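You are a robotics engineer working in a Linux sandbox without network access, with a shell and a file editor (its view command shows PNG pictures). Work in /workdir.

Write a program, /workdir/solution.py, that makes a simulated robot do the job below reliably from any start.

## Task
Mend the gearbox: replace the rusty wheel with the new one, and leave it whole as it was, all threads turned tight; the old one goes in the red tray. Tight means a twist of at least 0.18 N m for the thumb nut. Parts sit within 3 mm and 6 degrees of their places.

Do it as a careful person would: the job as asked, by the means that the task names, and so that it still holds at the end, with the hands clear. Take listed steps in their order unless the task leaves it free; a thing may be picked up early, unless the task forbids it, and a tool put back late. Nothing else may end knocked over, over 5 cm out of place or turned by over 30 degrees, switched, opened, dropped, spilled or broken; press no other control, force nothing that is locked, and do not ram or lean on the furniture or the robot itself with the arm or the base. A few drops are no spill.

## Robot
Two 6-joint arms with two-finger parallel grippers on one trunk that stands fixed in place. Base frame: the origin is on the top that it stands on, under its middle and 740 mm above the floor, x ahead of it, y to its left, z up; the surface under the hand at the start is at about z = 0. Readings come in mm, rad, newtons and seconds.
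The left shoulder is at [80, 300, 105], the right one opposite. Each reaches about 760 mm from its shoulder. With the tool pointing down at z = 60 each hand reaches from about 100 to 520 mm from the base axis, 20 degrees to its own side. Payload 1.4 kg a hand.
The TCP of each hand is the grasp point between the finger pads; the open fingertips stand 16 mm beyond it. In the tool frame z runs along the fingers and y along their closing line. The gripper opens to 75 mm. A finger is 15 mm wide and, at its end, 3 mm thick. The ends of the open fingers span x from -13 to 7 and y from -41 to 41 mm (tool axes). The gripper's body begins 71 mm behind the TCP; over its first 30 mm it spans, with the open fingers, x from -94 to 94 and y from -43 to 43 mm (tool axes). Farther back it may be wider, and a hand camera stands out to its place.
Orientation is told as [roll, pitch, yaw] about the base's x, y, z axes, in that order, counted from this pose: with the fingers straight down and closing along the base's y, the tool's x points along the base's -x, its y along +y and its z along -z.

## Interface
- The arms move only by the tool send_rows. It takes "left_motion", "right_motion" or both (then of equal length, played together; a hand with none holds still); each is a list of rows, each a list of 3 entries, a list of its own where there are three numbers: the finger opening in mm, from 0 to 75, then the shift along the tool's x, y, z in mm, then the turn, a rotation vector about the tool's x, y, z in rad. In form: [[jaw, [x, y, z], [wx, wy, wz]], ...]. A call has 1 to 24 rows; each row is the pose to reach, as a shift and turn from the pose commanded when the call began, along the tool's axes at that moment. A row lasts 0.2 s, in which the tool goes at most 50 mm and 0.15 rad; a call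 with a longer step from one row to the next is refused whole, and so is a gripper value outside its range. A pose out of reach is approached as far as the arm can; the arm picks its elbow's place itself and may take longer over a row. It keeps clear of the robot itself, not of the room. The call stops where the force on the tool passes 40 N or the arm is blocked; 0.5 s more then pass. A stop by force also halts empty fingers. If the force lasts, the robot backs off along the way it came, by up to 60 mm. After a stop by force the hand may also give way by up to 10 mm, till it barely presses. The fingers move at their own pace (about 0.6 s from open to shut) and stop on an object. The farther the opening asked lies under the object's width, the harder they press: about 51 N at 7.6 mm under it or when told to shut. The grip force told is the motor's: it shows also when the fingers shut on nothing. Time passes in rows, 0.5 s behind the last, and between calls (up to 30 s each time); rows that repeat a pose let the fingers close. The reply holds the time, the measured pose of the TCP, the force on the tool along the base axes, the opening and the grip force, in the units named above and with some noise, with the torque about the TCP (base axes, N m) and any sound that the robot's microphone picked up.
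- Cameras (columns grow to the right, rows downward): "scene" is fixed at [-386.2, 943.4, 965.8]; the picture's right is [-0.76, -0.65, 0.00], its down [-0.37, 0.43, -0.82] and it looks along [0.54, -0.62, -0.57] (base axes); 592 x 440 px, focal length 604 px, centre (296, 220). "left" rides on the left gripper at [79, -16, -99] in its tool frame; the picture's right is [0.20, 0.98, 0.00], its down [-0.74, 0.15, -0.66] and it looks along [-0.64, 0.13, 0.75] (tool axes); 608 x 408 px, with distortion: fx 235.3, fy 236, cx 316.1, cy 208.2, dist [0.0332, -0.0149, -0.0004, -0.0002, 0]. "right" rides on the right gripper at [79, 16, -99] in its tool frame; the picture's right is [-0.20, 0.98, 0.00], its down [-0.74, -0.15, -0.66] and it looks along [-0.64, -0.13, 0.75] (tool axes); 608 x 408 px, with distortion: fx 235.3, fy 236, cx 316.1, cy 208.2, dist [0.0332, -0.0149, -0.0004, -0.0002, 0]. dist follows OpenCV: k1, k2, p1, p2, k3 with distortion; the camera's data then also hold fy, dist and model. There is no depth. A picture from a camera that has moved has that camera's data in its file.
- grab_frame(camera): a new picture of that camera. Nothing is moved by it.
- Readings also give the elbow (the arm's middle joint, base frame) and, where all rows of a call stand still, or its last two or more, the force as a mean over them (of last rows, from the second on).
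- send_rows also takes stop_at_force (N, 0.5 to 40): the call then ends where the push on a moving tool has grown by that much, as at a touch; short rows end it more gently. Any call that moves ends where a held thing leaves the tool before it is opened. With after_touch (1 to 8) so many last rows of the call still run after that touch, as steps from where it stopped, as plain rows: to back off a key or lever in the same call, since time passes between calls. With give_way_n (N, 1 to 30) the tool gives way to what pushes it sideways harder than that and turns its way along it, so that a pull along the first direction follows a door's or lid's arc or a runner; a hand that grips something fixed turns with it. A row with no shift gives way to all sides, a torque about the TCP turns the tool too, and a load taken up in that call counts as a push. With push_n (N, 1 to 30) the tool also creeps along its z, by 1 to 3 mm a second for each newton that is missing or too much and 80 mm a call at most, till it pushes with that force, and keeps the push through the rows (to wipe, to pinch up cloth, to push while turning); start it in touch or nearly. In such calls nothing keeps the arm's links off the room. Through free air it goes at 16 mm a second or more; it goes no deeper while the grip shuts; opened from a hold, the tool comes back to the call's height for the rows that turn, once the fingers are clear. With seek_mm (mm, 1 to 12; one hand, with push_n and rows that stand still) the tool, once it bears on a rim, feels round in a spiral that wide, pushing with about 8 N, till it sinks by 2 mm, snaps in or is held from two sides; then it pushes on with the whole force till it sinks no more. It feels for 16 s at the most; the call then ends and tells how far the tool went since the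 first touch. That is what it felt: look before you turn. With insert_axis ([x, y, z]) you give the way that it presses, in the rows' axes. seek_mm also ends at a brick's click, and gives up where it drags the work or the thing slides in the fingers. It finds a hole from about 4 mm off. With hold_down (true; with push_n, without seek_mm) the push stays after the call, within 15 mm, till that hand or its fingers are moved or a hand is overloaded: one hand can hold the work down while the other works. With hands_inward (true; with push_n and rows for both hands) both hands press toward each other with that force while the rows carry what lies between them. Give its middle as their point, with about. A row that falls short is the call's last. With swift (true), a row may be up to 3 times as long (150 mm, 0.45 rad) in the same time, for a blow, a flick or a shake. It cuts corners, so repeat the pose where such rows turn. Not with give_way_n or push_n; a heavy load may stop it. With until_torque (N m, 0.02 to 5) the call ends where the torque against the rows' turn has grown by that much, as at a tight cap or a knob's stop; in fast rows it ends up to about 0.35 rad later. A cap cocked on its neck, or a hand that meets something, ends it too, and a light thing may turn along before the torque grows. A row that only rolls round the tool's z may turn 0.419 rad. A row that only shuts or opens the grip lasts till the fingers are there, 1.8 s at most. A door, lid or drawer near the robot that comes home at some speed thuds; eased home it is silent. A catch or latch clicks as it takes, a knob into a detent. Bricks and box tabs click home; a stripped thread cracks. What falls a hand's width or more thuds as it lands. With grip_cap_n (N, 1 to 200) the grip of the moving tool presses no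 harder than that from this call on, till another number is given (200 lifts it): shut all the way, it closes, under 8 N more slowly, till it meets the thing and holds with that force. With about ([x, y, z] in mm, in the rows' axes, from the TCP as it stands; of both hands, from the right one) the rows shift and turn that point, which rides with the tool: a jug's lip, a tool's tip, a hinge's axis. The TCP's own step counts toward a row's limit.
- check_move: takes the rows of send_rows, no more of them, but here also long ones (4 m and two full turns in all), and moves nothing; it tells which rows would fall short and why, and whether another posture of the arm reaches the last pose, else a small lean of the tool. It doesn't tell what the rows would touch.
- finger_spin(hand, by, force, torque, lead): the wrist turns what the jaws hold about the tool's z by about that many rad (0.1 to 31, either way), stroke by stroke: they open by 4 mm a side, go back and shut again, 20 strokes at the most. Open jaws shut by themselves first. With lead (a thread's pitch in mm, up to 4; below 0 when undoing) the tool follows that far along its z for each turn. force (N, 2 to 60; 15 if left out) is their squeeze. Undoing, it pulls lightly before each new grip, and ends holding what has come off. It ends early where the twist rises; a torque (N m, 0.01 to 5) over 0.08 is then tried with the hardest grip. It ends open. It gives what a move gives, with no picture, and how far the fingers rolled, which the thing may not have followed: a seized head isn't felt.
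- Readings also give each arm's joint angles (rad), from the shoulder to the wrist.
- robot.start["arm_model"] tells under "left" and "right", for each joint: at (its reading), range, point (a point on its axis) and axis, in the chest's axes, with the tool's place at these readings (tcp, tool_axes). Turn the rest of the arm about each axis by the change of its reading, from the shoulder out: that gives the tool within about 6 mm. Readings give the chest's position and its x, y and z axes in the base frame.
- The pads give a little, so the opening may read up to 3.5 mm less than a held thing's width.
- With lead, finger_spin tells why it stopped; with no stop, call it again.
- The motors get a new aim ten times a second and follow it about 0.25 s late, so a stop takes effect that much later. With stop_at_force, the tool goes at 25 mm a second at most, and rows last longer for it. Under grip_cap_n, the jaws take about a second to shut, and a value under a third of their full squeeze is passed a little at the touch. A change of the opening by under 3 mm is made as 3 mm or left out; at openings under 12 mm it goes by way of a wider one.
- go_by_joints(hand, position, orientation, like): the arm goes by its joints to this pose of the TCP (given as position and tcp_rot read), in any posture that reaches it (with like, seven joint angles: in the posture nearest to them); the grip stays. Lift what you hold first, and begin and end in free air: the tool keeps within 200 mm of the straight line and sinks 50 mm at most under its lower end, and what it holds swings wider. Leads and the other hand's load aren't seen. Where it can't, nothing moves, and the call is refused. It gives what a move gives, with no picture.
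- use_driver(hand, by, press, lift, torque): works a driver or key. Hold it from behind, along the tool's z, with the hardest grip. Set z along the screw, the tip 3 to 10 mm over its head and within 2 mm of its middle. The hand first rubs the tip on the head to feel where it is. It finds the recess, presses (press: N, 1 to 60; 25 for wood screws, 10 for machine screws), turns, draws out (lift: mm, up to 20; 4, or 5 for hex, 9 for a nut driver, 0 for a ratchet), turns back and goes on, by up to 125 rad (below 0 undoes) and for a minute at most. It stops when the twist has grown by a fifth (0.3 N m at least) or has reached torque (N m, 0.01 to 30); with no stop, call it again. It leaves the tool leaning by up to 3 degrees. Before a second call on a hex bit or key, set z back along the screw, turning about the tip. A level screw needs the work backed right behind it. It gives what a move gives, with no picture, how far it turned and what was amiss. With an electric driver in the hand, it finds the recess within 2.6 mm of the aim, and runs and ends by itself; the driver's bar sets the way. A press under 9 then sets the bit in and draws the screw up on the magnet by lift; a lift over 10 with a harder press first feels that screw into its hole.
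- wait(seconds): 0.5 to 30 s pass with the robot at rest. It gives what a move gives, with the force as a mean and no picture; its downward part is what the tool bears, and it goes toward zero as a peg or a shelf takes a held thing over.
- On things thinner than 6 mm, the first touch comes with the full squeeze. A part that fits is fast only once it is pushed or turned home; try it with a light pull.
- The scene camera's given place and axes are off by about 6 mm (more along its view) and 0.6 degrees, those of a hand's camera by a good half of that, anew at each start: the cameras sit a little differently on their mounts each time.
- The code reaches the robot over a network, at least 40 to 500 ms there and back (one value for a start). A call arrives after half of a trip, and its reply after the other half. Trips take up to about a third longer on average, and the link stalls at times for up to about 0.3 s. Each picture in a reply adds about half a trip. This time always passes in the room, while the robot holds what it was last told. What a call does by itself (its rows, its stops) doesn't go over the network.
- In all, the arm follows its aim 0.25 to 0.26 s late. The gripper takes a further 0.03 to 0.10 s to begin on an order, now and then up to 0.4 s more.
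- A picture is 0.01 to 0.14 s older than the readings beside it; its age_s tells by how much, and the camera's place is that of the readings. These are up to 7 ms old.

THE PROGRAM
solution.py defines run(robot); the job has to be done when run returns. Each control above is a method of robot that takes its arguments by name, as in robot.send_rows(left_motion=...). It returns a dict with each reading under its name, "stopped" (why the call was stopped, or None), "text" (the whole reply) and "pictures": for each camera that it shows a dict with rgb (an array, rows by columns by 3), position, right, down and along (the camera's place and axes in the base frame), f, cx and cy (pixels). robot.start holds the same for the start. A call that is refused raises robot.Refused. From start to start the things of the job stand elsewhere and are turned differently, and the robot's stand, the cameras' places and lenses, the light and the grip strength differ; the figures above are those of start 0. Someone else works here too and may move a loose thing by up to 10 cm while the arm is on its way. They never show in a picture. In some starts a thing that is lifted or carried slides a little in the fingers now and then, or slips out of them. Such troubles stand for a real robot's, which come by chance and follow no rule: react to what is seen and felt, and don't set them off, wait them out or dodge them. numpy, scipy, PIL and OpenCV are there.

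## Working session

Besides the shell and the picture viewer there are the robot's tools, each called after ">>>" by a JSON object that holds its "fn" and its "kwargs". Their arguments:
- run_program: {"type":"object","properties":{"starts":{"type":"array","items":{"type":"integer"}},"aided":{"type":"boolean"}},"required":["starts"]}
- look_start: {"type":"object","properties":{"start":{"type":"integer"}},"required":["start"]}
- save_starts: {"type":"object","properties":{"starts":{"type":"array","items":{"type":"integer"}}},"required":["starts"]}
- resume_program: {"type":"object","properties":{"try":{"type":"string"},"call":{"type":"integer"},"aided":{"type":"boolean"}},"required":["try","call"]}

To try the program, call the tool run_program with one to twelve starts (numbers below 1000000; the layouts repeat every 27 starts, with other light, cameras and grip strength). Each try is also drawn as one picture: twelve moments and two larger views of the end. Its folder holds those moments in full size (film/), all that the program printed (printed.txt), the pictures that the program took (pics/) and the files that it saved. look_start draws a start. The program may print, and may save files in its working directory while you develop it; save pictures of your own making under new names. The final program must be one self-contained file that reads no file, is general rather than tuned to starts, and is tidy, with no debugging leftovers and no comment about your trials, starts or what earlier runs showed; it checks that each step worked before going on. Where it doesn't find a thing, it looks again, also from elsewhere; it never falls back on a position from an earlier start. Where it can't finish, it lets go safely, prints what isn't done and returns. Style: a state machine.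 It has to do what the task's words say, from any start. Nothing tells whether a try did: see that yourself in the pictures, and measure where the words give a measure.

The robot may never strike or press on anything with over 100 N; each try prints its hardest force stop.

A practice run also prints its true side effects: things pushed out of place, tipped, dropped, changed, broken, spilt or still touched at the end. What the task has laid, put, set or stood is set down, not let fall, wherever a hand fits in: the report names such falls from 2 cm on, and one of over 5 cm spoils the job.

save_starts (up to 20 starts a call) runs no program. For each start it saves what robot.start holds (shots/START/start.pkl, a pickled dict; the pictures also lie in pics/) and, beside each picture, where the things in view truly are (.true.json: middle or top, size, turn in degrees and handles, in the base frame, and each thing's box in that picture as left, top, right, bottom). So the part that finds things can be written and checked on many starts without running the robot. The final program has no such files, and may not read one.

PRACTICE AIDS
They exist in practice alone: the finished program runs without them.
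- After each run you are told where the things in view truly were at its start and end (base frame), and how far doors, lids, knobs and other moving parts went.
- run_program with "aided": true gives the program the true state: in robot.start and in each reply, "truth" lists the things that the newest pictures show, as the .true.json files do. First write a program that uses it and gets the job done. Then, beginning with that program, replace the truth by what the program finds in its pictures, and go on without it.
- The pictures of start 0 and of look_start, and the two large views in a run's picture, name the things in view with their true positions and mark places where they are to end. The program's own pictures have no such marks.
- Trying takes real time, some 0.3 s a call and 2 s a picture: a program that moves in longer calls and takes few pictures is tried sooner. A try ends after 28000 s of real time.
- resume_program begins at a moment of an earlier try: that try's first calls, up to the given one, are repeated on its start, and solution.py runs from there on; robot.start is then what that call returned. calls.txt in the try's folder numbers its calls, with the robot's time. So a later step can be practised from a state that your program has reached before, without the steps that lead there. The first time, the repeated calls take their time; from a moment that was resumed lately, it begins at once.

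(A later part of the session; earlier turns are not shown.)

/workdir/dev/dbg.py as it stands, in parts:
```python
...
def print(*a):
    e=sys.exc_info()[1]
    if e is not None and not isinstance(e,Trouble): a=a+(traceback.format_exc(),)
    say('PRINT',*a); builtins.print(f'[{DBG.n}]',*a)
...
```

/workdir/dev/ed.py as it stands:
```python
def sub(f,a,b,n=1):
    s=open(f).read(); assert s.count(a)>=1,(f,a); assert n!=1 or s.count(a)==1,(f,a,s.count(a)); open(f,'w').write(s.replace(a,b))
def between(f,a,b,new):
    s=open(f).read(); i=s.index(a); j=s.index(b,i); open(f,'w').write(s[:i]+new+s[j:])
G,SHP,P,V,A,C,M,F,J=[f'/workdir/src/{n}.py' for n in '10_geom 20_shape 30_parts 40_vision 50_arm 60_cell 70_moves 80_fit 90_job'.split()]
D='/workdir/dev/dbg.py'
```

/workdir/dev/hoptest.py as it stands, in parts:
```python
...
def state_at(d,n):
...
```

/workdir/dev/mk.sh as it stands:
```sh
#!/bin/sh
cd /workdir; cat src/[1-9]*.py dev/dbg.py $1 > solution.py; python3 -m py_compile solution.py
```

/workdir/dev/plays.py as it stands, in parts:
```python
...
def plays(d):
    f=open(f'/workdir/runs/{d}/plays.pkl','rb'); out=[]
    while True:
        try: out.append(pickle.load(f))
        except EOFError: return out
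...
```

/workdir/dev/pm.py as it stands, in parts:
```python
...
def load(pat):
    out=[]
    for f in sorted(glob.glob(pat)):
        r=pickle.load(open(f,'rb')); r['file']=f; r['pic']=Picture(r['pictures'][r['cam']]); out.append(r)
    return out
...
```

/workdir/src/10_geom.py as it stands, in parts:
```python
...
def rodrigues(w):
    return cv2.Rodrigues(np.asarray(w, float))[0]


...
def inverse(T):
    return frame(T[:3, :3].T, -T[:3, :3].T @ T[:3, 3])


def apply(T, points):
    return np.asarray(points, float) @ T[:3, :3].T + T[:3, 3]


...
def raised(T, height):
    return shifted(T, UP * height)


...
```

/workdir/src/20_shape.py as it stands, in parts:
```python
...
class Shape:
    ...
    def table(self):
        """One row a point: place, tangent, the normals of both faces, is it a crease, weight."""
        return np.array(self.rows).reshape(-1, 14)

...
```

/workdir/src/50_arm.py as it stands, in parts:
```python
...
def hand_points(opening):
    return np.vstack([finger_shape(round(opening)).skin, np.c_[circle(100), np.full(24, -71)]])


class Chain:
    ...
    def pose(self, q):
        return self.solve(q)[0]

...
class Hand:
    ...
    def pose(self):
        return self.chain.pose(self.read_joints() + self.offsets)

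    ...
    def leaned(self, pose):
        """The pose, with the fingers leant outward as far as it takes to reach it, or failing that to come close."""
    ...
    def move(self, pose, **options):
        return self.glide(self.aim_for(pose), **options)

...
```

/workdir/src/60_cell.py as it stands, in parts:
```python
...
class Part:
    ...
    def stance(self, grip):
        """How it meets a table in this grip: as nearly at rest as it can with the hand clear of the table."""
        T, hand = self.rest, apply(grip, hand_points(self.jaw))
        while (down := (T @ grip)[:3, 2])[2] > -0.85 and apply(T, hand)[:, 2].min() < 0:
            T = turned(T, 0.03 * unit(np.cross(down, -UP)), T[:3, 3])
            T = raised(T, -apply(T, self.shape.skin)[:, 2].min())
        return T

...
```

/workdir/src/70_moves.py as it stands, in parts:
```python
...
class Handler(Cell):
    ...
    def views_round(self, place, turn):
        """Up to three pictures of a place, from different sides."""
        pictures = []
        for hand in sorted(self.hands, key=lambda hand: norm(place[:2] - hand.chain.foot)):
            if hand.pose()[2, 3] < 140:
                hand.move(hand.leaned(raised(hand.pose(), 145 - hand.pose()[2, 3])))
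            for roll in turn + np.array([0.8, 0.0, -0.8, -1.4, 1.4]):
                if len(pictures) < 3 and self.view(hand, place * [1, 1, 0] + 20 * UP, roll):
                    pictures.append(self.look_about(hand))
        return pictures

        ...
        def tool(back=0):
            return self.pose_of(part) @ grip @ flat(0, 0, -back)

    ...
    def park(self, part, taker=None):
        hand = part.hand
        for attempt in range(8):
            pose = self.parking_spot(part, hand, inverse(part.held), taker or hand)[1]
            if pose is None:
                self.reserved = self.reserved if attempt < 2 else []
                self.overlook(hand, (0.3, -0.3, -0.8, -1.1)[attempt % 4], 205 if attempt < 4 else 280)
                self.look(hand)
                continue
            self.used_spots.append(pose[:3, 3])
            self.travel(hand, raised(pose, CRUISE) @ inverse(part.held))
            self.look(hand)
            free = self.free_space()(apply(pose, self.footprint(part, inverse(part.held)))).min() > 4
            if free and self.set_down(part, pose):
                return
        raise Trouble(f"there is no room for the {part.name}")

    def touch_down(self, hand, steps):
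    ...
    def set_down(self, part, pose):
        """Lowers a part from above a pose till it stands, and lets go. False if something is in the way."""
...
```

View /tmp/g.png

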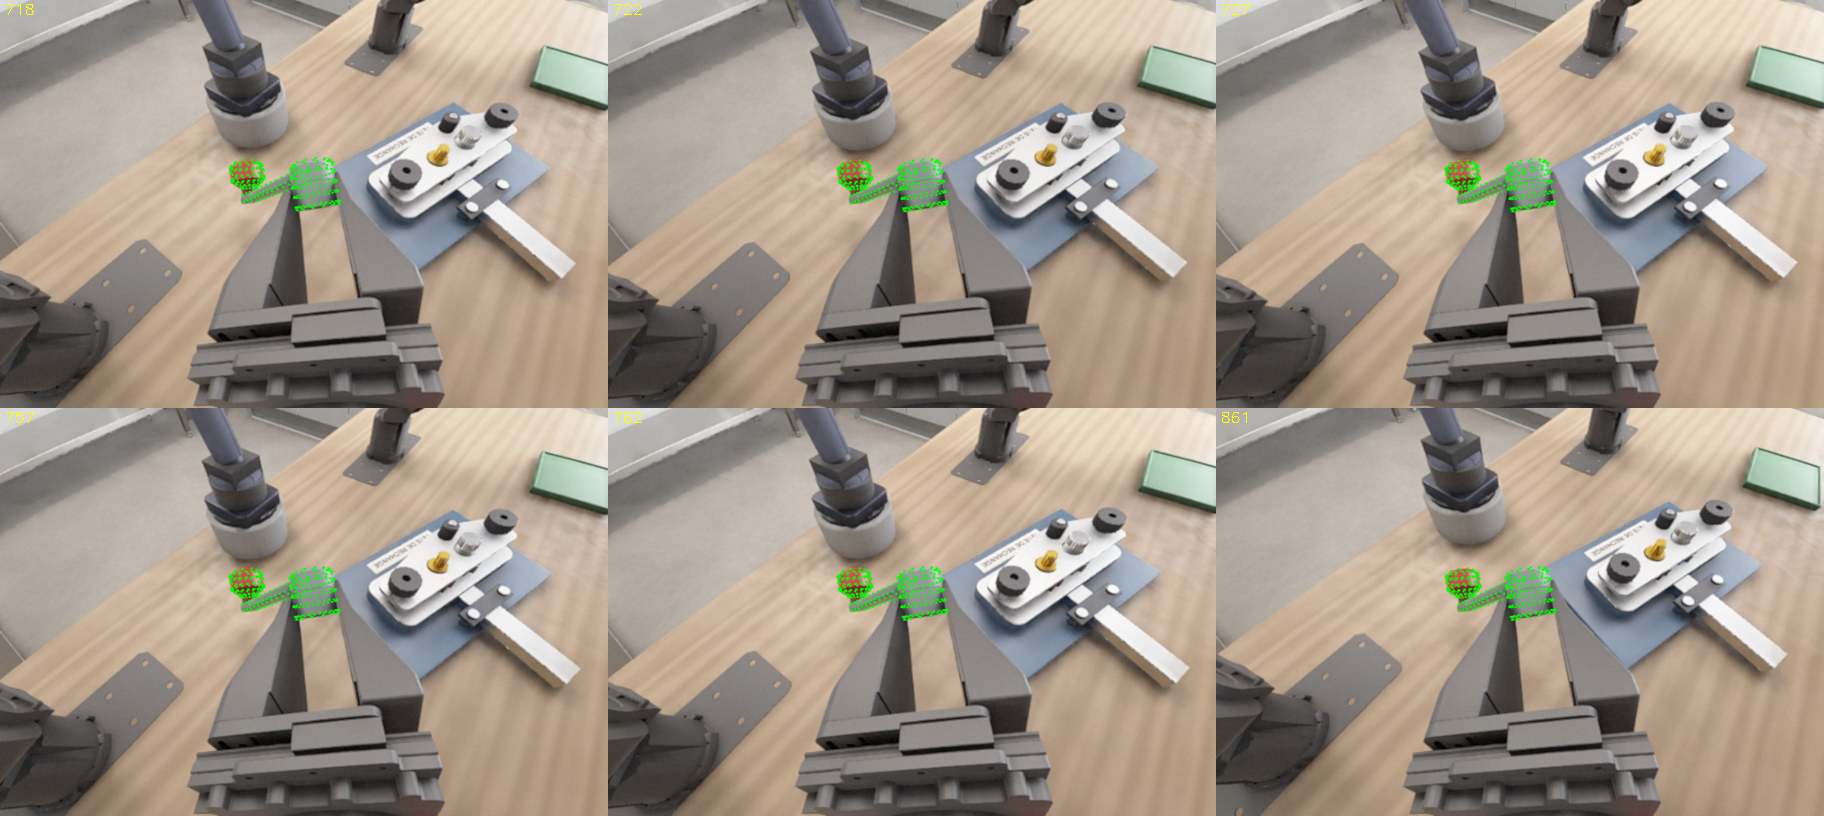

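```bash
cd /workdir && ls runs/042_start4/film; cat > /tmp/b.py <<'E'
import cv2,glob,numpy as np
fs=sorted(glob.glob('/workdir/runs/042_start4/film/*'))
ims=[cv2.imread(f) for f in fs]; print([i.shape for i in ims][:2])
pick=[ims[i] for i in (1,3,5,7,9,11) if i<len(ims)]
h,w=pick[0].shape[:2]
pick=[cv2.resize(i[int(h*.05):int(h*.7),int(w*.45):],None,fx=1.7,fy=1.7,interpolation=cv2.INTER_CUBIC) for i in pick]
cv2.imwrite('/tmp/g.png',np.vstack([np.hstack(pick[:3]),np.hstack(pick[3:6])]))
E
python3 /tmp/b.py; cut -c1-190 runs/042_start4/log.txt | grep -v "fit_held\|find_box" | tail -22
```

```text
00_0s.png
01_52s.png
02_88s.png
03_153s.png
04_247s.png
05_348s.png
06_552s.png
07_720s.png
08_900s.png
09_1119s.png
10_1309s.png
11_1603s.png
[(400, 640, 3), (400, 640, 3)]
[858 1587s]   !! send_rows: the right forearm leant on something, up to 8 N | hardest press of base, trunk or arm so far: 37 N
[859 1588s]   !! send_rows: the right forearm leant on something, up to 15 N | hardest press of base, trunk or arm so far: 37 N
[859 1588s]   < set_down crank <195.0,-135.0,68.4 y78.4 t60.1> = False 
[859 1588s]   < parking_spot crank right <-4.3,-4.9,4.5 y-134.0 t48.4> right = (7.29, <195.0,-135.0,68.4 y78.4 t60.1>) 
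[860 1591s]   !! send_rows: the right forearm leant on something, up to 14 N | hardest press of base, trunk or arm so far: 37 N
[860 1591s]   < travel right <194.1,-135.0,128.2 y-45.9 t72.0v> = None r p=[ 196.  -135.4  121.2] hd=-0.76 tilt=1.23 lead=[-0.4  0.5  2.3] F=[0.3, -0.5, -0.5] Mz=-0.03 jaw=24.9
[861 1591s]   < watch_load crank . = None grip at [ 1.71 -0.42 10.21] axis [ 0.75 -0.01] yaw 135.4
[862 1593s]   !! send_rows: hardest press of base, trunk or arm so far: 37 N
[863 1594s]   !! send_rows: the right forearm leant on something, up to 8 N | hardest press of base, trunk or arm so far: 37 N
[864 1595s]   !! send_rows: the right forearm leant on something, up to 7 N | hardest press of base, trunk or arm so far: 37 N
[865 1596s]   !! send_rows: the right forearm leant on something, up to 6 N | hardest press of base, trunk or arm so far: 37 N
[866 1597s]   !! send_rows: the right forearm leant on something, up to 4 N | hardest press of base, trunk or arm so far: 37 N
[866 1597s]   < set_down crank <195.0,-135.0,68.4 y78.4 t60.1> = True 
[866 1597s] PRINT Trouble with 'put the crank back': the right hand can't reach.
[866 1597s] > retrieve crank
[866 1597s] PRINT Trouble with 'put the crank back': the right hand can't reach.
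[866 1597s] > retrieve crank
[866 1597s] PRINT Trouble with 'put the crank back': the right hand can't reach.
[866 1597s] > withdraw
[867 1603s]  !! send_rows: hardest press of base, trunk or arm so far: 37 N
[867 1603s] PRINT Not done: put the crank back; look the work over.
[867 1603s] PRINT END 1602.7
```

View /tmp/g.png

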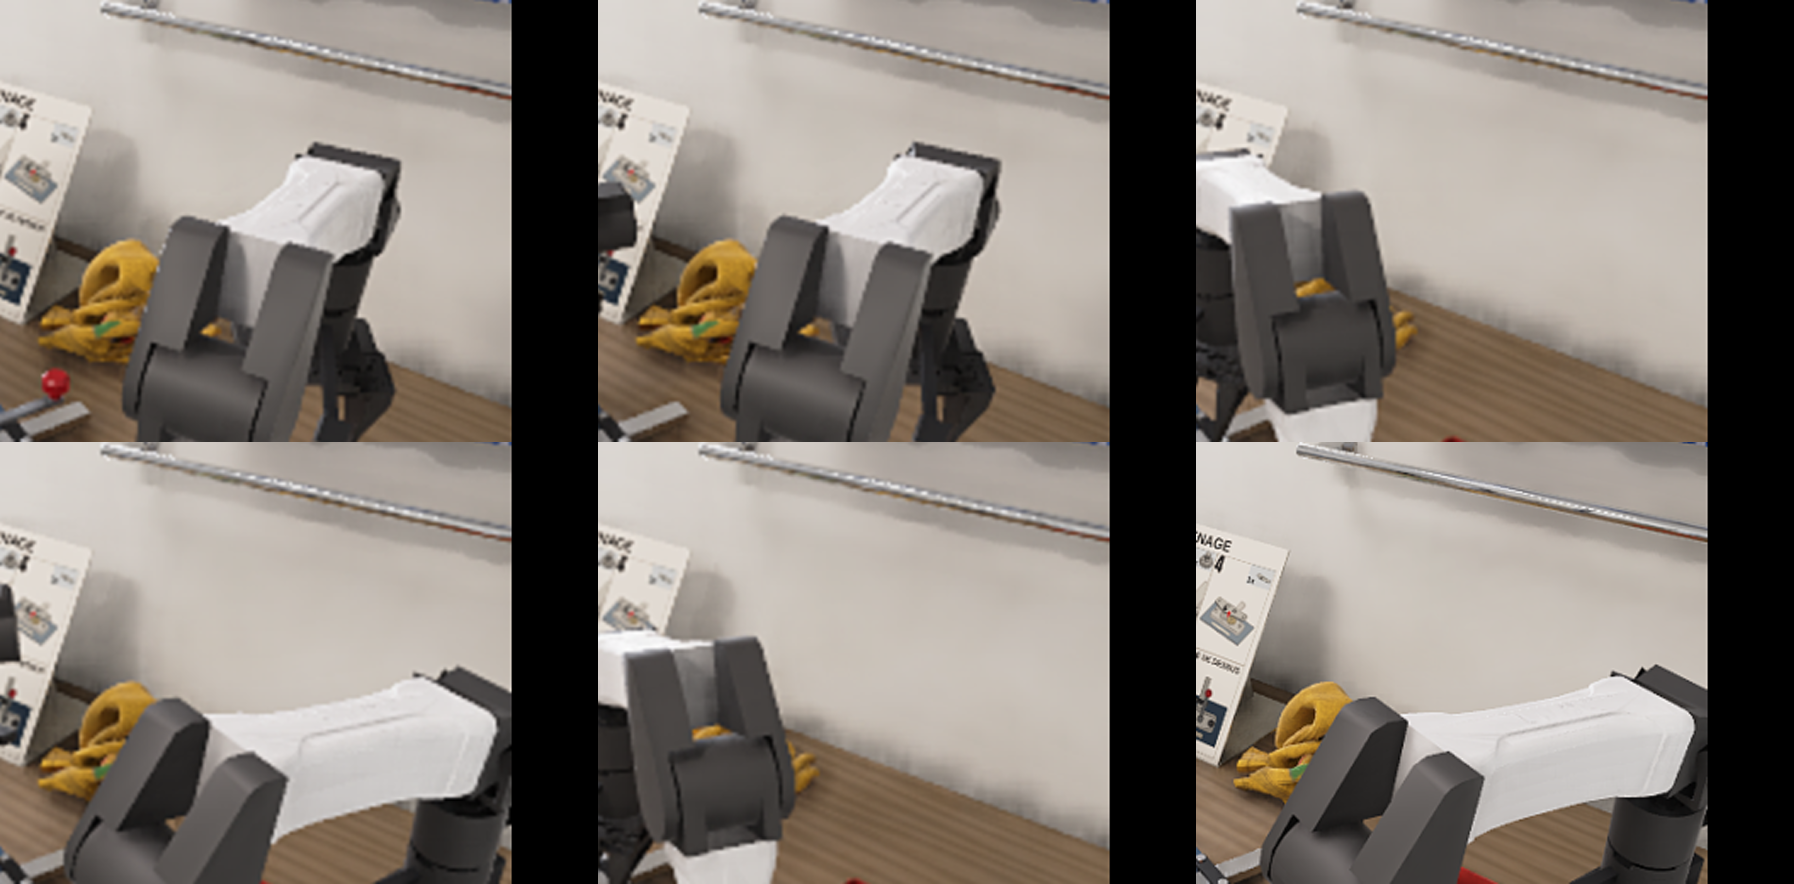

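```bash
cd /workdir && cat > /tmp/b.py <<'E'
exec(open('/workdir/dev/hoptest.py').read().split("if __name__")[0])
j,h=state_at('041_start4',714); c=h.chain
def pts(q):
    R,p,out=np.eye(3),np.zeros(3),[]
    for axis,point,angle in zip(c.axes,c.points,q-c.at):
        out.append(R@point+p); R=R@rodrigues(axis*angle); p=out[-1]-R@point
    return np.array(out)
f=open('/workdir/runs/042_start4/plays.pkl','rb')
try:
    while True:
        P=pickle.load(f)
        if P['n'] in(717,720,865): print(P['n'],P['q'],P['pose'][:3,3],P['pose'][:3,:3].T); print(pts(P['q']+h.offsets))
except EOFError: pass
print(apply(inverse(c.tool),c.points),c.axes@c.tool[:3,:3])
E
python3 /tmp/b.py
```

```text
717 [0.18 0.35 2.18 1.5  0.52 0.46] [ 193.89 -121.82  125.82] [[-0.33  0.16  0.93]
 [ 0.76  0.62  0.17]
 [-0.55  0.77 -0.33]]
[[  59.8  -300.1    64.1 ]
 [  79.48 -296.52  105.  ]
 [ 171.56 -279.68  351.91]
 [ 357.59 -245.7   185.04]
 [ 324.91 -251.7   108.05]
 [ 281.06 -229.02  127.5 ]]
720 [0.18 0.43 2.19 1.42 0.51 0.45] [ 194.85 -120.9   103.06] [[-0.31  0.16  0.94]
 [ 0.77  0.62  0.15]
 [-0.56  0.77 -0.31]]
[[  59.8  -300.1    64.1 ]
 [  79.47 -296.47  105.  ]
 [ 191.41 -275.69  343.25]
 [ 359.93 -244.42  158.25]
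 [ 325.34 -250.87   82.14]
 [ 282.04 -228.1   102.68]]
865 [0.12 0.49 2.22 1.38 0.56 0.4 ] [ 194.02 -135.33   84.13] [[-0.31  0.16  0.94]
 [ 0.77  0.62  0.15]
 [-0.56  0.77 -0.32]]
[[  59.8  -300.1    64.1 ]
 [  79.65 -297.65  105.  ]
 [ 205.9  -281.94  336.39]
 [ 360.47 -262.72  138.03]
 [ 322.59 -267.46   63.37]
 [ 280.53 -243.07   84.62]]
[[ 335.19   -3.84   66.22]
 [ 316.18   -3.57   24.85]
 [ 206.97   -1.92 -215.56]
 [ -44.      0.21 -240.34]
 [ -83.5     0.28 -166.37]
 [ -43.94   -0.01 -131.  ]] [[ 0.02  0.   -1.  ]
 [ 0.01  1.    0.  ]
 [ 0.01  1.    0.  ]
 [ 0.01  1.    0.  ]
 [ 1.   -0.01 -0.  ]
 [ 0.    0.    1.  ]]
```

```bash
cd /workdir && cat > /tmp/e.py <<'E'
exec(open('/workdir/dev/ed.py').read())
sub(C,'''        """How it meets a table in this grip: as nearly at rest as it can with the hand clear of the table."""
        T, hand = self.rest, apply(grip, hand_points(self.jaw))
        while (down := (T @ grip)[:3, 2])[2] > -0.85 and apply(T, hand)[:, 2].min() < 0:
''','''        """How it meets a table in this grip: as nearly at rest as it can with hand and wrist clear of the table."""
        T, hand = self.rest, apply(grip, hand_points(self.jaw))
        while (down := (T @ grip)[:3, 2])[2] > (-0.85 if apply(T, hand)[:, 2].min() < 0 else -0.55):
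''')
sub(M,'''            if free and self.set_down(part, pose):
                return
''','''            if free and self.set_down(part, pose):
                return
            hand.shunned.append(pose @ inverse(part.held))
''')
sub(M,'''            if hand.pose()[2, 3] < 140:
                hand.move(hand.leaned(raised(hand.pose(), 145 - hand.pose()[2, 3])))
''','''            if hand.pose()[2, 3] < 140:
                with suppress(Trouble):
                    hand.move(hand.leaned(raised(hand.pose(), 145 - hand.pose()[2, 3])))
''')
E
python3 /tmp/e.py; python3 dev/hoptest.py | head -1; sh dev/mk.sh dev/mid.py
```

```text
3.819384451159129 [ 225.   -135.     81.51] goal [ 222.87 -134.17  141.68] [-0.48  0.67 -0.57] roll -1.5821330055203682 room 0.041498260842499635 0.2476128457355462 [0.15 0.19 2.01 1.49 0.72 0.71]
```

>>> {"fn": "resume_program", "kwargs": {"try": "041_start4", "call": 716}}

```text
start 4: the program ran to its end; ended at 1629 s after 119 calls; force stops 0; side effects: none; picture: runs/043_start4/film.png
truly, at the start (base frame, mm): gearbox housing middle [284.0, 46.0, 29.0], turned -111.0 degrees; new wheel middle [433.0, 267.0, 17.0], turned -7.0 degrees; gear cover middle [241.0, 62.0, 53.0], turned -111.0 degrees; thumb nut middle [275.0, 129.0, 55.0], turned -111.0 degrees; thumb nut middle [223.0, -10.0, 55.0], turned -111.0 degrees; crank middle [288.0, 21.0, 76.0], turned -96.0 degrees; rusty wheel middle [256.0, 79.0, 45.0], turned -111.0 degrees; scrap top [396.0, -238.0, 4.0], turned -97.0 degrees; red tray middle [396.0, -238.0, 16.0], turned -97.0 degrees; green parts tray middle [357.0, 387.0, 6.0], turned -87.0 degrees; opener leaflet middle [595.0, 402.0, 133.0], turned -91.0 degrees; yellow t-shirt middle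 [568.0, 67.0, 38.0], its own corners (two of the hem, then the upper outer ends) [[653.0, 56.0, 2.0], [563.0, 40.0, 2.0], [550.0, 167.0, 1.0], [625.0, -8.0, 2.0]], the middle of its top edge [479.0, 127.0, 1.0], 17% lying open
truly, at the end (base frame, mm): gearbox housing middle [284.0, 46.0, 29.0], turned -111.0 degrees; new wheel middle [257.0, 79.0, 45.0], turned 39.0 degrees; gear cover middle [241.0, 62.0, 53.0], turned -111.0 degrees; thumb nut middle [275.0, 129.0, 55.0], turned -65.0 degrees; thumb nut middle [223.0, -10.0, 55.0], turned -165.0 degrees; crank middle [287.0, 21.0, 76.0], turned -96.0 degrees; rusty wheel middle [395.0, -241.0, 21.0], turned 2.0 degrees; scrap top [396.0, -238.0, 4.0], turned -97.0 degrees; green parts tray middle [357.0, 387.0, 6.0], turned -87.0 degrees; red tray middle [396.0, -238.0, 16.0], turned -97.0 degrees; opener leaflet middle [595.0, 402.0, 133.0], turned -91.0 degrees
[736] Trouble with 'put the crank back': the right hand doesn't get to where it should.
[755] Trouble with 'put the crank back': the right hand doesn't get to where it should.
[757] Trouble with 'put the crank back': the right hand doesn't get to where it should.
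[759] Trouble with 'put the crank back': the right hand doesn't get to where it should.
[835] The gearbox is mended.
[835] END 1629.0
```

```bash
cd /workdir && cp -r src bak/src_043 2>/dev/null; ls; ls src; awk 'length>120' src/*.py | head; wc -l src/*.py; grep -n "doesn't get" runs/043_start4/log.txt | head -20
```

```text
__pycache__
bak
dev
mont.py
pics
runs
shots
solution.py
src
start0
tab.py
10_geom.py
20_shape.py
30_parts.py
40_vision.py
45_rummage.py
50_arm.py
60_cell.py
70_moves.py
80_fit.py
90_job.py
   112 src/10_geom.py
   118 src/20_shape.py
    72 src/30_parts.py
   239 src/40_vision.py
   121 src/45_rummage.py
   321 src/50_arm.py
   303 src/60_cell.py
   429 src/70_moves.py
   181 src/80_fit.py
   217 src/90_job.py
  2113 total
19:[736 1450s] PRINT Trouble with 'put the crank back': the right hand doesn't get to where it should.
40:[755 1480s] PRINT Trouble with 'put the crank back': the right hand doesn't get to where it should.
46:[757 1482s] PRINT Trouble with 'put the crank back': the right hand doesn't get to where it should.
52:[759 1485s] PRINT Trouble with 'put the crank back': the right hand doesn't get to where it should.
```

```bash
cd /workdir && cat src/50_arm*.py
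```

```text
# ---------------------------------------------------------------- arms

class Trouble(Exception):
    """A step did not work."""


FAULTS = (Trouble, ArithmeticError, LookupError, ValueError, cv2.error)   # a fit to a bad picture may fail, too


# The hand camera in the left tool's frame, and the outline that the left hand's fingers show it
# (side, then corners with the fingers shut). The right hand is their mirror image.
CAMERA = frame(proper(np.array([[0.2030, -0.7385, -0.6430], [0.9792, 0.1532, 0.1332], [0.0, -0.6567, 0.7541]])),
               (79.0, -16.35, -99.1))
FINGER_OUTLINE = (
    (-1, [(5.87, -24.71, -53.04), (6.09, -16.62, -34.23), (6.01, -7.04, -11.36), (5.74, -4.63, 2.72),
          (5.81, -2.18, 16.06), (3.74, -0.09, 18.61), (-5.07, 0.41, 16.49), (-18.12, 0.43, 1.17),
          (-54.31, -2.08, -39.07)]),
    (1, [(-42.81, 2.23, -25.54), (-18.03, 0.63, 1.99), (-5.31, 0.6, 15.91), (5.09, 0.58, 15.82),
         (6.01, 2.99, 15.7), (5.66, 5.62, 2.95), (6.0, 7.8, -11.27), (5.74, 23.5, -48.02), (4.42, 24.84, -59.47)]))
# Sections of a finger: z, the x of its far side, its thickness.
FINGER_SECTIONS = ((-70, -75, 25), (-52, -62, 25), (-31, -46, 16), (-11, -31, 8), (3, -18, 5.5), (16, -6, 3.2))
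FINGER_NEAR, OPEN = 6.2, 75.0
PAD = 8.0           # the middle of the pads lies this far beyond the TCP
GRIPPER_ROW = 292   # the gripper's body fills a hand's picture from here down
GRIPPER_BODY = lattice([-94, 94], [-48, 48], [-71])


@lru_cache(None)
def finger_shape(opening):
    s, half = Shape(), opening / 2
    for side in (-1, 1):
        s.loft([(rect(far - 1, FINGER_NEAR + 0.7, *sorted([side * half, side * (half + thick + 1)])), z + 0.7)
                for z, far, thick in FINGER_SECTIONS], [0] * len(FINGER_SECTIONS), 0)
    return s


def hand_points(opening):
    return np.vstack([finger_shape(round(opening)).skin, np.c_[circle(100), np.full(24, -71)]])


class Chain:
    """An arm's kinematics."""

    def __init__(self, model, chest):
        self.used = [i for i, axis in enumerate(model["axis"]) if np.any(axis)]
        self.axes = unit(np.array(model["axis"], float)[self.used])
        self.points = np.array(model["point"], float)[self.used] + chest
        self.at, self.range = np.array(model["at"])[self.used], np.array(model["range"])[self.used]
        self.tool = frame(proper(np.array(model["tool_axes"]).T), np.array(model["tcp"]) + chest)
        self.foot = self.points[0, :2]

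    def solve(self, q):
        """The tool's pose and its Jacobian."""
        R, p, axes, points = np.eye(3), np.zeros(3), [], []
        for axis, point, angle in zip(self.axes, self.points, q - self.at):
            axes.append(R @ axis)
            points.append(R @ point + p)
            R = R @ rodrigues(axis * angle)
            p = points[-1] - R @ point
        T = frame(R, p) @ self.tool
        return T, np.vstack([np.cross(axes, T[:3, 3] - np.array(points)).T, np.array(axes).T])

    def pose(self, q):
        return self.solve(q)[0]

    def bearing(self, point):
        return np.arctan2(*(point[:2] - self.foot)[::-1])

    def joints(self, goal):
        """Joint angles for a pose, within their ranges or not; None if there are none."""
        q = np.array([self.bearing(goal[:3, 3]) * self.axes[0, 2], 0.3, 1.7, 1.1, 1.57, 0.0])
        T, J = self.solve(q)
        q[5] = gap(T, goal)[3:] @ J[3:, 5]
        scale = np.array([1, 1, 1, 200, 200, 200.0])
        for _ in range(30):
            T, J = self.solve(q)
            error, J = gap(T, goal) * scale, J * scale[:, None]
            if norm(error) < 0.01:
                return q
            step = np.linalg.solve(J.T @ J + 10 * np.eye(6), J.T @ error)
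            q = q + step * min(1, 0.4 / abs(step).max())
        return None

    def room(self, q):
        """How far the joints are from the nearest end of their ranges, or from a stretched elbow."""
        return min((q - self.range[:, 0]).min(), (self.range[:, 1] - q).min(), q[2] - 0.3)


class Hand:
    """One arm. Poses in and out are true ones; the motors' angles differ from them by offsets."""

    def __init__(self, link, side):
        self.link, self.side = link, side
        start = link.robot.start
        self.chain = Chain(link.models[side], np.array(start["chest position"]))
        self.mirror = np.diag([1.0, 1.0 if side == "left" else -1.0, 1.0])
        self.camera = frame(self.mirror) @ CAMERA @ np.diag([self.mirror[1, 1], 1, 1, 1])
        self.offsets, self.calibrated, self.load = np.zeros(6), False, None
        self.aim, self.adrift, self.stopped, self.shunned = self.read_pose(), True, False, []
        self.jaw = min(self.opening, OPEN)

    def reading(self, name):
        return self.link.last[f"{self.side}_{name}"]

    @property
    def opening(self):
        return self.reading("opening")

    def read_pose(self):
        return frame(Rotation.from_euler("xyz", self.reading("tcp_rot")).as_matrix() @ DOWN, self.reading("position"))

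    def read_joints(self):
        q = np.array(self.reading("joint angles"))[self.chain.used]
        T, J = self.chain.solve(q)
        return q + 0.7 * np.linalg.solve(J, gap(T, self.read_pose()))

    def pose(self):
        return self.chain.pose(self.read_joints() + self.offsets)

    def motors(self, pose):
        q = self.chain.joints(pose)
        return None if q is None else q - self.offsets

    def room(self, pose):
        q = self.motors(pose)
        return -1.0 if q is None else self.chain.room(q)

    def radius(self, pose):
        return norm(pose[:2, 3] - self.chain.foot)

    def roll(self, pose):
        return wrap(heading_of(pose) - self.chain.bearing(pose[:3, 3]))

    def reaches(self, pose, spare=0.0):
        """Is the pose within the joints' ranges, off the robot itself, and none that the arm has failed to get to?"""
        q = self.motors(pose)
        shunned = any(norm(gap(pose, T) * [1, 1, 0.3, 99, 99, 99]) < 25 for T in self.shunned)
        if q is None or self.chain.room(q) < max(0.05 + spare, 0.02) or shunned:
            return False
        T = self.chain.pose(q)
        lean = T[:2, 2] @ unit(T[:2, 3] - self.chain.foot)
        nearest = 174 + 105 * lean - 25 * abs(np.sin(self.roll(T))) - 0.5 * np.clip(T[2, 3] - 60, 0, 40)
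        gaps = (self.radius(T) - nearest, 620 - self.radius(T), norm(T[:2, 3]) - 125,
                T[1, 3] * self.mirror[1, 1] + 150, norm(T[:2, 3] - self.chain.foot * [1, -1]) - 230)
        return min(gaps) > 100 * spare

    def strain(self, pose):
        """How awkward a pose is for this arm, and how far the gripper then juts toward what stands at the back."""
        radius, jut = self.radius(pose), max(0, apply(pose, GRIPPER_BODY)[:, 0].max() - 450)
        return 0.2 * self.roll(pose) ** 2 + 3 * tilt_of(pose) + max(0, radius - 330, 220 - radius) / 100 + jut / 50

    def leaned(self, pose):
        """The pose, with the fingers leant outward as far as it takes to reach it, or failing that to come close."""
        outward = unit(pose[:2, 3] - self.chain.foot)
        for least, angle in product((0.02, -0.06), np.arange(0, 0.8, 0.05)):
            tried = turned(pose, angle * np.array([outward[1], -outward[0], 0]), pose[:3, 3])
            if self.room(tried) > least:
                return tried
        raise Trouble(f"the {self.side} hand can't reach")

    def way(self, start, goal):
        """Poses from one to another, round the trunk and the arm's foot and within the turn of its wrist."""
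        ends = np.array([[*T[:3, 3], self.roll(T), *rotvec(rot_z(-heading_of(T)) @ T[:3, :3] @ DOWN)]
                         for T in (start, goal)])
        span, poses = ends[1] - ends[0], []
        for row in np.linspace(*ends, 2 + int(max(norm(span[:2]) / 25, abs(span[3]) / 0.2))):
            for centre, wide in ((np.zeros(2), 190), (self.chain.foot, 210)):
                out = row[:2] - centre
                row[:2] = centre + unit(out) * max(norm(out), min(wide, *norm(ends[:, :2] - centre)))
            poses.append(frame(rot_z(self.chain.bearing(row) + row[3]) @ rodrigues(row[4:]) @ DOWN, row[:3]))
        return poses

    def play(self, aims, jaw=None, **options):
        """Sends the motors through these poses. Returns False if the arm stopped short."""
        jaws = np.broadcast_to(self.jaw if jaw is None else jaw, len(aims)).astype(float)
        for i in range(0, len(aims), 24):
            steps = [inverse(self.aim) @ aim for aim in aims[i:i + 24]]
            rows = [[float(j), s[:3, 3].tolist(), rotvec(s[:3, :3]).tolist()] for j, s in zip(jaws[i:], steps)]
            self.jaw = rows[-1][0]
            reply = self.link.call("send_rows", **{f"{self.side}_motion": rows}, **options)
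            last = aims[i:i + 24][-1]
            self.aim = frame(proper(last[:3, :3]), last[:3, 3])
            self.stopped = bool(reply["stopped"]) or "out of reach" in reply["text"]
            if self.stopped:
                self.aim, self.adrift = self.read_pose(), True
            self.check_load()
            if self.stopped:
                return False
        return True

    def anchor(self):
        """Rows count from the motors' aim, which a stop leaves only roughly known. This sets it outright."""
        if self.adrift:
            angles = Rotation.from_matrix(self.aim[:3, :3] @ DOWN).as_euler("xyz")
            with suppress(Trouble):
                self.link.call("go_by_joints", hand=self.side, position=self.aim[:3, 3].tolist(),
                               orientation=angles.tolist(), like=self.reading("joint angles"))
                self.adrift = False

    def check_load(self):
        part = self.load
        if part and self.opening < part.width - 5:
            part.lose(self.pose() @ part.held)
            part.fallen = True
            raise Trouble(f"the {part.name} has slipped out")

    def glide(self, *aims, pace=30.0, rest=1, **options):
        """In straight lines through these poses of the motors."""
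        rows = []
        for start, aim in zip([self.aim, *aims], aims):
            way = gap(start, aim)
            n = int(np.ceil(max(norm(way[:3]) / pace, norm(way[3:]) / 0.14, 1e-3)))
            rows += [nudged(start, way * i / n) for i in range(1, n + 1)]
        return self.play(rows + rows[-1:] * rest, **options)

    def aim_for(self, pose):
        q = self.motors(pose)
        if q is None:
            raise Trouble(f"the {self.side} hand can't reach")
        return self.chain.pose(np.clip(q, self.chain.range[:, 0] + 0.012, self.chain.range[:, 1] - 0.012))

    def move(self, pose, **options):
        return self.glide(self.aim_for(pose), **options)

    def shift(self, step, **options):
        """Moves by a shift from where the motors aim, and so keeps what friction and load take off."""
        now = self.pose()
        return self.glide(nudged(self.aim, gap(self.aim_for(now), self.aim_for(shifted(now, step)))), **options)

    def settle(self, pose, within=0.6, depth=1.0, angle=0.016, tries=8):
        """Works against the joints' friction till the hand is at the pose."""
        goal, boost, before = self.aim_for(pose), 1.0, None
        for _ in range(tries):
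            error = gap(self.chain.pose(self.read_joints()), goal)
            if norm(error[:2]) < within and abs(error[2]) < depth and norm(error[3:]) < angle:
                return True
            stuck = before is not None and norm(error[:3] - before) < 0.35 * norm(before)
            boost, before = min(boost * 1.5, 2.0) if stuck else 0.85, error[:3]
            step = np.r_[error[:3] * min(boost, max(1.0, 1.6 / norm(error[:3]))), 0.7 * error[3:]]
            if norm(gap(goal, nudged(self.aim, step))[:3]) > 15 or not self.glide(nudged(self.aim, step), rest=0):
                break
        return False

    def lead(self):
        """How far the motors aim above the hand, which tells how hard it pulls or pushes."""
        return self.aim[2, 3] - self.read_pose()[2, 3]

    def wiggle(self, radius, twist):
        """Circles out and in again, with a twist to and fro."""
        t = np.linspace(0, 1, 25)[1:]
        size, phase = np.minimum(1, np.minimum(2.5 * t, 4 * (1 - t))), 2 * np.pi * 3.7 * t
        steps = np.c_[radius * np.cos(phase), radius * np.sin(phase), np.zeros((24, 3)), twist * np.sin(0.62 * phase)]
        return self.play([nudged(self.aim, step) for step in steps * size[:, None]])

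    def roll_span(self, point):
        """The least and the greatest heading of the upright tool at a point."""
        ends = []
        for step in (-0.1, 0.1):
            heading = self.chain.bearing(point)
            while self.room(pointing(point, heading + step)) > 0.06 and abs(heading - self.chain.bearing(point)) < 2.8:
                heading += step
            ends.append(heading)
        return ends

    def twirl(self, point, start, end, rise=0.0, **options):
        """Rolls the upright tool about the vertical through a point, from one heading to another."""
        shares = np.linspace(0, 1, 2 + int(abs(end - start) / 0.135))
        poses = [pointing(point + UP * rise * t, start + (end - start) * t) for t in shares]
        return self.glide(*map(self.aim_for, poses), rest=0, **options)

    def grip(self, jaw, **options):
        return self.play([self.aim] * 2, jaw, **options)

    def look(self):
        picture = Picture(self.link.call("grab_frame", camera=self.side)["pictures"][self.side])
        picture.free_rows = GRIPPER_ROW
        self.place_camera(picture)
        return picture

    def place_camera(self, picture):
        tool = self.pose()
        picture.camera, picture.own = tool @ self.camera, [(finger_shape(round(self.opening)), tool)]

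    def find_camera(self):
        """Finds how the camera sits on the hand, from the outline of the open fingers."""
        picture, outline = self.look(), Shape()
        for side, corners in FINGER_OUTLINE:
            V = (np.array(corners) + [0, side * self.opening / 2, 0]) @ self.mirror
            for a, b in zip(V, V[1:]):
                outline.edge(a, b, UP, UP, 1.0, max(1.0, norm(b - a) / 10))
        picture.camera, rows = self.camera, outline.table
        points = apply(inverse(self.camera), rows[:, :3])
        _, outward = picture.outline(points, rows[:, 3:6] @ self.camera[:3, :3] * self.mirror[1, 1])
        grid = lattice(*[np.arange(-15, 15.1, 1.5)] * 3)
        uv, light = picture.pixels(points + (grid @ self.camera[:3, :3])[:, None]), picture.image.max(-1) + 10
        contrast = np.log(picture.sample(uv + 2 * outward, light) / picture.sample(uv - 2 * outward, light))
        moved = frame(p=grid[np.clip(contrast, -0.5, 0.5).mean(1).argmax()])
        moved, share = align(picture, lambda _: rows, moved, [4, 4, 4, 0.006, 0.005, 0.005])
        if share > 0.5:
            self.camera = inverse(moved) @ self.camera
        return share > 0.5


class Link:
    """The robot and its newest readings."""

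    def __init__(self, robot):
        self.robot, self.last, self.models = robot, dict(robot.start), robot.start["arm_model"]

    def call(self, name, **arguments):
        try:
            reply = getattr(self.robot, name)(**arguments)
        except self.robot.Refused as refusal:
            raise Trouble(f"{name} was refused: {refusal}") from refusal
        self.last.update(reply)
        return reply

    def heard(self, sound):
        return sound in self.last["text"].partition("heard:")[2]
```

```bash
cd /workdir && sed -n 1,75p runs/043_start4/log.txt | cut -c1-260
```

```text
[716 1396s] > retrieve crank
[716 1396s]  > park crank
[716 1396s]   < parking_spot crank right <-5.3,-5.4,3.8 y-134.8 t48.2> right = (3.93, <165.0,-120.0,81.5 y94.9 t77.2>) 
[717 1400s]   < travel right <162.7,-119.8,141.7 y-30.2 t55.1v> = None r p=[ 163.4 -120.2  138.8] hd=-0.49 tilt=0.95 lead=[-0.8  0.4  2.7] F=[-0.1, 0.5, -0.4] Mz=-0.03 jaw=24.9
[718 1400s]   < fit_held crank . <-7.9,0.0,3.1 y134.8 t48.2> = (<-8.2,-0.3,2.8 y134.8 t48.1>, 0.55) 
[718 1400s]   < watch_load crank . = None grip at [ 1.1  -0.36 11.12] axis [ 0.74 -0.  ] yaw 135.3
[726 1410s]   < set_down crank <165.0,-120.0,81.5 y94.9 t77.2> = True 
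[729 1418s]  < travel right <138.0,-166.8,150.0 y116.0 t8.6v> 75.00 = None r p=[ 138.3 -166.6  150.3] hd=2.02 tilt=0.15 lead=[-0.3 -0.3 -0.4] F=[-0.6, 1.9, 0.5] Mz=-0.09 jaw=74.8
[730 1418s]  < find_box . = (<255.2,56.5,0.9 y-112.0 t0.3>, 0.63) 
[731 1422s]  < travel right <123.4,-133.1,150.0 y70.2 t8.6v> 75.00 = None r p=[ 122.5 -134.6  149.3] hd=1.23 tilt=0.15 lead=[0.9 1.5 0.7] F=[-0.7, -0.7, -1.5] Mz=0.03 jaw=74.8
[732 1422s]  < find_box . = (<253.9,59.9,0.0 y-111.7 t0.4>, 0.60) 
[733 1426s]  < travel right <135.4,-123.3,150.0 y24.4 t0.0v> 75.00 = None r p=[ 134.8 -123.4  148.7] hd=0.44 tilt=0.01 lead=[0.5 0.1 1.4] F=[-1.0, -1.3, -1.4] Mz=0.04 jaw=74.8
[734 1426s]  < find_box . = (<254.2,54.6,-1.6 y-111.8 t0.6>, 0.63) 
[734 1426s]  < best = (<179.1,-57.7,13.5 y161.1 t88.9v>, 0.51) 
[734 1426s]  < is_settled crank = False <179.1,-57.7,13.5 y161.1 t88.9v> askew 1.59
[734 1426s]  > pick crank
[734 1426s]   < rescue_grip crank = (right, <-7.4,97.2,45.6 y-0.0 t68.2v>) 
[736 1450s]   !! send_rows: right hand out of reach, approached as far as the arm can: row 4 (row 4: the arm would meet the robot's body; short by 8.0 mm and 0.017 rad)
[736 1450s] PRINT Trouble with 'put the crank back': the right hand doesn't get to where it should.
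[736 1450s] > retrieve crank
[736 1450s]  < is_settled crank = False <179.1,-57.7,13.5 y161.1 t88.9v> askew 1.59
[736 1450s]  > pick crank
[736 1450s]   < rescue_grip crank = (right, <-7.4,97.2,45.6 y180.0 t68.2v>) 
[739 1462s]   < travel right <88.4,-129.5,62.3 y-18.4 t22.9v> 35 = None r p=[  88.8 -129.3   64.5] hd=-0.33 tilt=0.40 lead=[-0.5 -0.2 -2.2] F=[0.3, 0.0, 0.4] Mz=-0.02 jaw=34.7
[740 1462s]   < find_box . = (<255.8,60.5,5.6 y-112.3 t1.1>, 0.44) 
[740 1462s]   < follow crank right = True <177.7,-58.7,14.9 y163.0 t88.9>
[742 1464s]   < find_box . = (<251.5,56.9,0.8 y-111.6 t0.5>, 0.48) 
[742 1464s]   < follow crank right = True <178.8,-58.4,13.5 y162.3 t88.9>
[748 1468s]   < find_box . = (<254.0,56.7,-0.9 y-111.9 t0.3>, 0.47) 
[748 1468s]   < follow crank right = True <177.7,-58.9,13.2 y162.0 t88.8>
[750 1469s]   < find_box . = (<252.8,57.4,0.2 y-111.8 t0.0>, 0.47) 
[750 1469s]   < follow crank right = True <177.3,-59.1,13.3 y161.9 t88.6>
[750 1469s]   < close_in right crank <-7.4,97.2,45.6 y180.0 t68.2v> = True r p=[ 103.4 -136.1   23.4] hd=-0.33 tilt=0.36 lead=[-0.8  1.3  1.9] F=[0.0, 0.7, -1.7] Mz=0.05 jaw=34.7
[751 1471s]   < squeeze right crank = None r p=[ 103.5 -136.1   24.1] hd=-0.33 tilt=0.36 lead=[-0.9  1.2  1.1] F=[0.8, -1.3, 0.7] Mz=-0.01 jaw=28.8
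[752 1471s]   < fit_held crank . <-38.3,97.2,24.6 y179.7 t68.1v> = (<-38.7,97.0,24.1 y179.6 t68.2v>, 0.39) 
[754 1474s]   < draw_up crank 38.81 = True r p=[ 102.6 -136.9   52.5] hd=-0.33 tilt=0.36 lead=[0.1 2.  2.6] F=[0.2, -0.4, -1.9] Mz=0.0 jaw=28.8 under=41.3
[754 1474s]  > park crank
[754 1474s]   < parking_spot crank right <-7.5,97.0,45.0 y179.6 t68.2v> right = (4.02, <375.0,-420.0,4.3 y76.6 t19.4>) 
[755 1480s]   !! send_rows: the right forearm leant on something, up to 17 N | stops so far: 1 | stopped in row 24 (right hand): the arm was blocked; the commanded pose is now the measured one
[755 1480s] PRINT Trouble with 'put the crank back': the right hand doesn't get to where it should.
[755 1480s] > retrieve crank
[755 1480s]  > park crank
[755 1480s]   < parking_spot crank right <-7.5,97.0,45.0 y179.6 t68.2v> right = (4.61, <405.0,-375.0,4.3 y91.6 t19.4>) 
[756 1481s]   !! go_by_joints: stops so far: 1
[757 1482s]   !! send_rows: the right forearm leant on something, up to 38 N | stops so far: 2 | stopped in row 5 (right hand): the arm was blocked; the commanded pose is now the measured one
[757 1482s] PRINT Trouble with 'put the crank back': the right hand doesn't get to where it should.
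[757 1482s] > retrieve crank
[757 1482s]  > park crank
[757 1482s]   < parking_spot crank right <-7.5,97.0,45.0 y179.6 t68.2v> right = (5.20, <435.0,-420.0,4.3 y76.6 t19.4>) 
[758 1483s]   !! go_by_joints: stops so far: 2
[759 1485s]   !! send_rows: the right forearm leant on something, up to 13 N | stops so far: 3 | stopped in row 5 (right hand): the arm was blocked; the commanded pose is now the measured one
[759 1485s] PRINT Trouble with 'put the crank back': the right hand doesn't get to where it should.
[759 1485s] > retrieve crank
[759 1485s]  > park crank
[759 1485s]   < parking_spot crank right <-7.5,97.0,45.0 y179.6 t68.2v> right = (6.22, <360.0,-375.0,4.3 y91.6 t19.4>) 
[760 1486s]   !! go_by_joints: stops so far: 3
[761 1488s]   !! send_rows: the right forearm leant on something, up to 9 N | stops so far: 3
[761 1488s]   < travel right <257.0,-374.1,86.0 y-83.1 t51.5v> = None r p=[ 259.4 -372.9   87. ] hd=-1.43 tilt=0.88 lead=[-2.3 -1.4 -1.1] F=[0.7, 2.9, 1.5] Mz=-0.02 jaw=28.8
[762 1488s]   < fit_held crank . <-38.7,97.0,24.1 y179.6 t68.2v> = (<-39.0,96.7,24.6 y179.7 t68.0v>, 0.43) 
[762 1488s]   < watch_load crank . = None grip at [-27.4   96.71  19.88] axis [0.93 0.  ] yaw -179.7
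[763 1490s]   !! send_rows: the right forearm leant on something, up to 12 N | stops so far: 4 | stopped in row 5 (right hand): the arm was blocked; the commanded pose is now the measured one
[763 1490s]   < set_down crank <360.0,-375.0,4.3 y91.6 t19.4> = False 
[763 1490s]   < parking_spot crank right <-7.6,96.9,45.1 y179.7 t68.0v> right = (6.02, <375.0,-390.0,4.3 y76.6 t19.4>) 
[764 1490s]   !! go_by_joints: stops so far: 4
[765 1493s]   !! send_rows: stops so far: 4
[765 1493s]   < travel right <275.9,-362.5,86.2 y-98.0 t51.3v> = None r p=[ 274.3 -362.8   83.4] hd=-1.70 tilt=0.89 lead=[1.5 0.3 2.8] F=[1.5, -1.1, -0.5] Mz=0.03 jaw=28.8
[766 1493s]   < fit_held crank . <-39.0,96.7,24.6 y179.7 t68.0v> = (<-38.9,96.7,24.7 y179.8 t67.9v>, 0.42) 
[766 1493s]   < watch_load crank . = None grip at [-27.33  96.74  19.96] axis [0.93 0.  ] yaw -179.8
[767 1495s]   !! send_rows: stops so far: 4
[768 1496s]   !! send_rows: stops so far: 4
[769 1497s]   !! send_rows: stops so far: 4
[770 1498s]   !! send_rows: stops so far: 4
[771 1500s]   !! send_rows: stops so far: 4
[771 1500s]   < set_down crank <375.0,-390.0,4.3 y76.6 t19.4> = True 
[772 1501s]  !! send_rows: stops so far: 4
```

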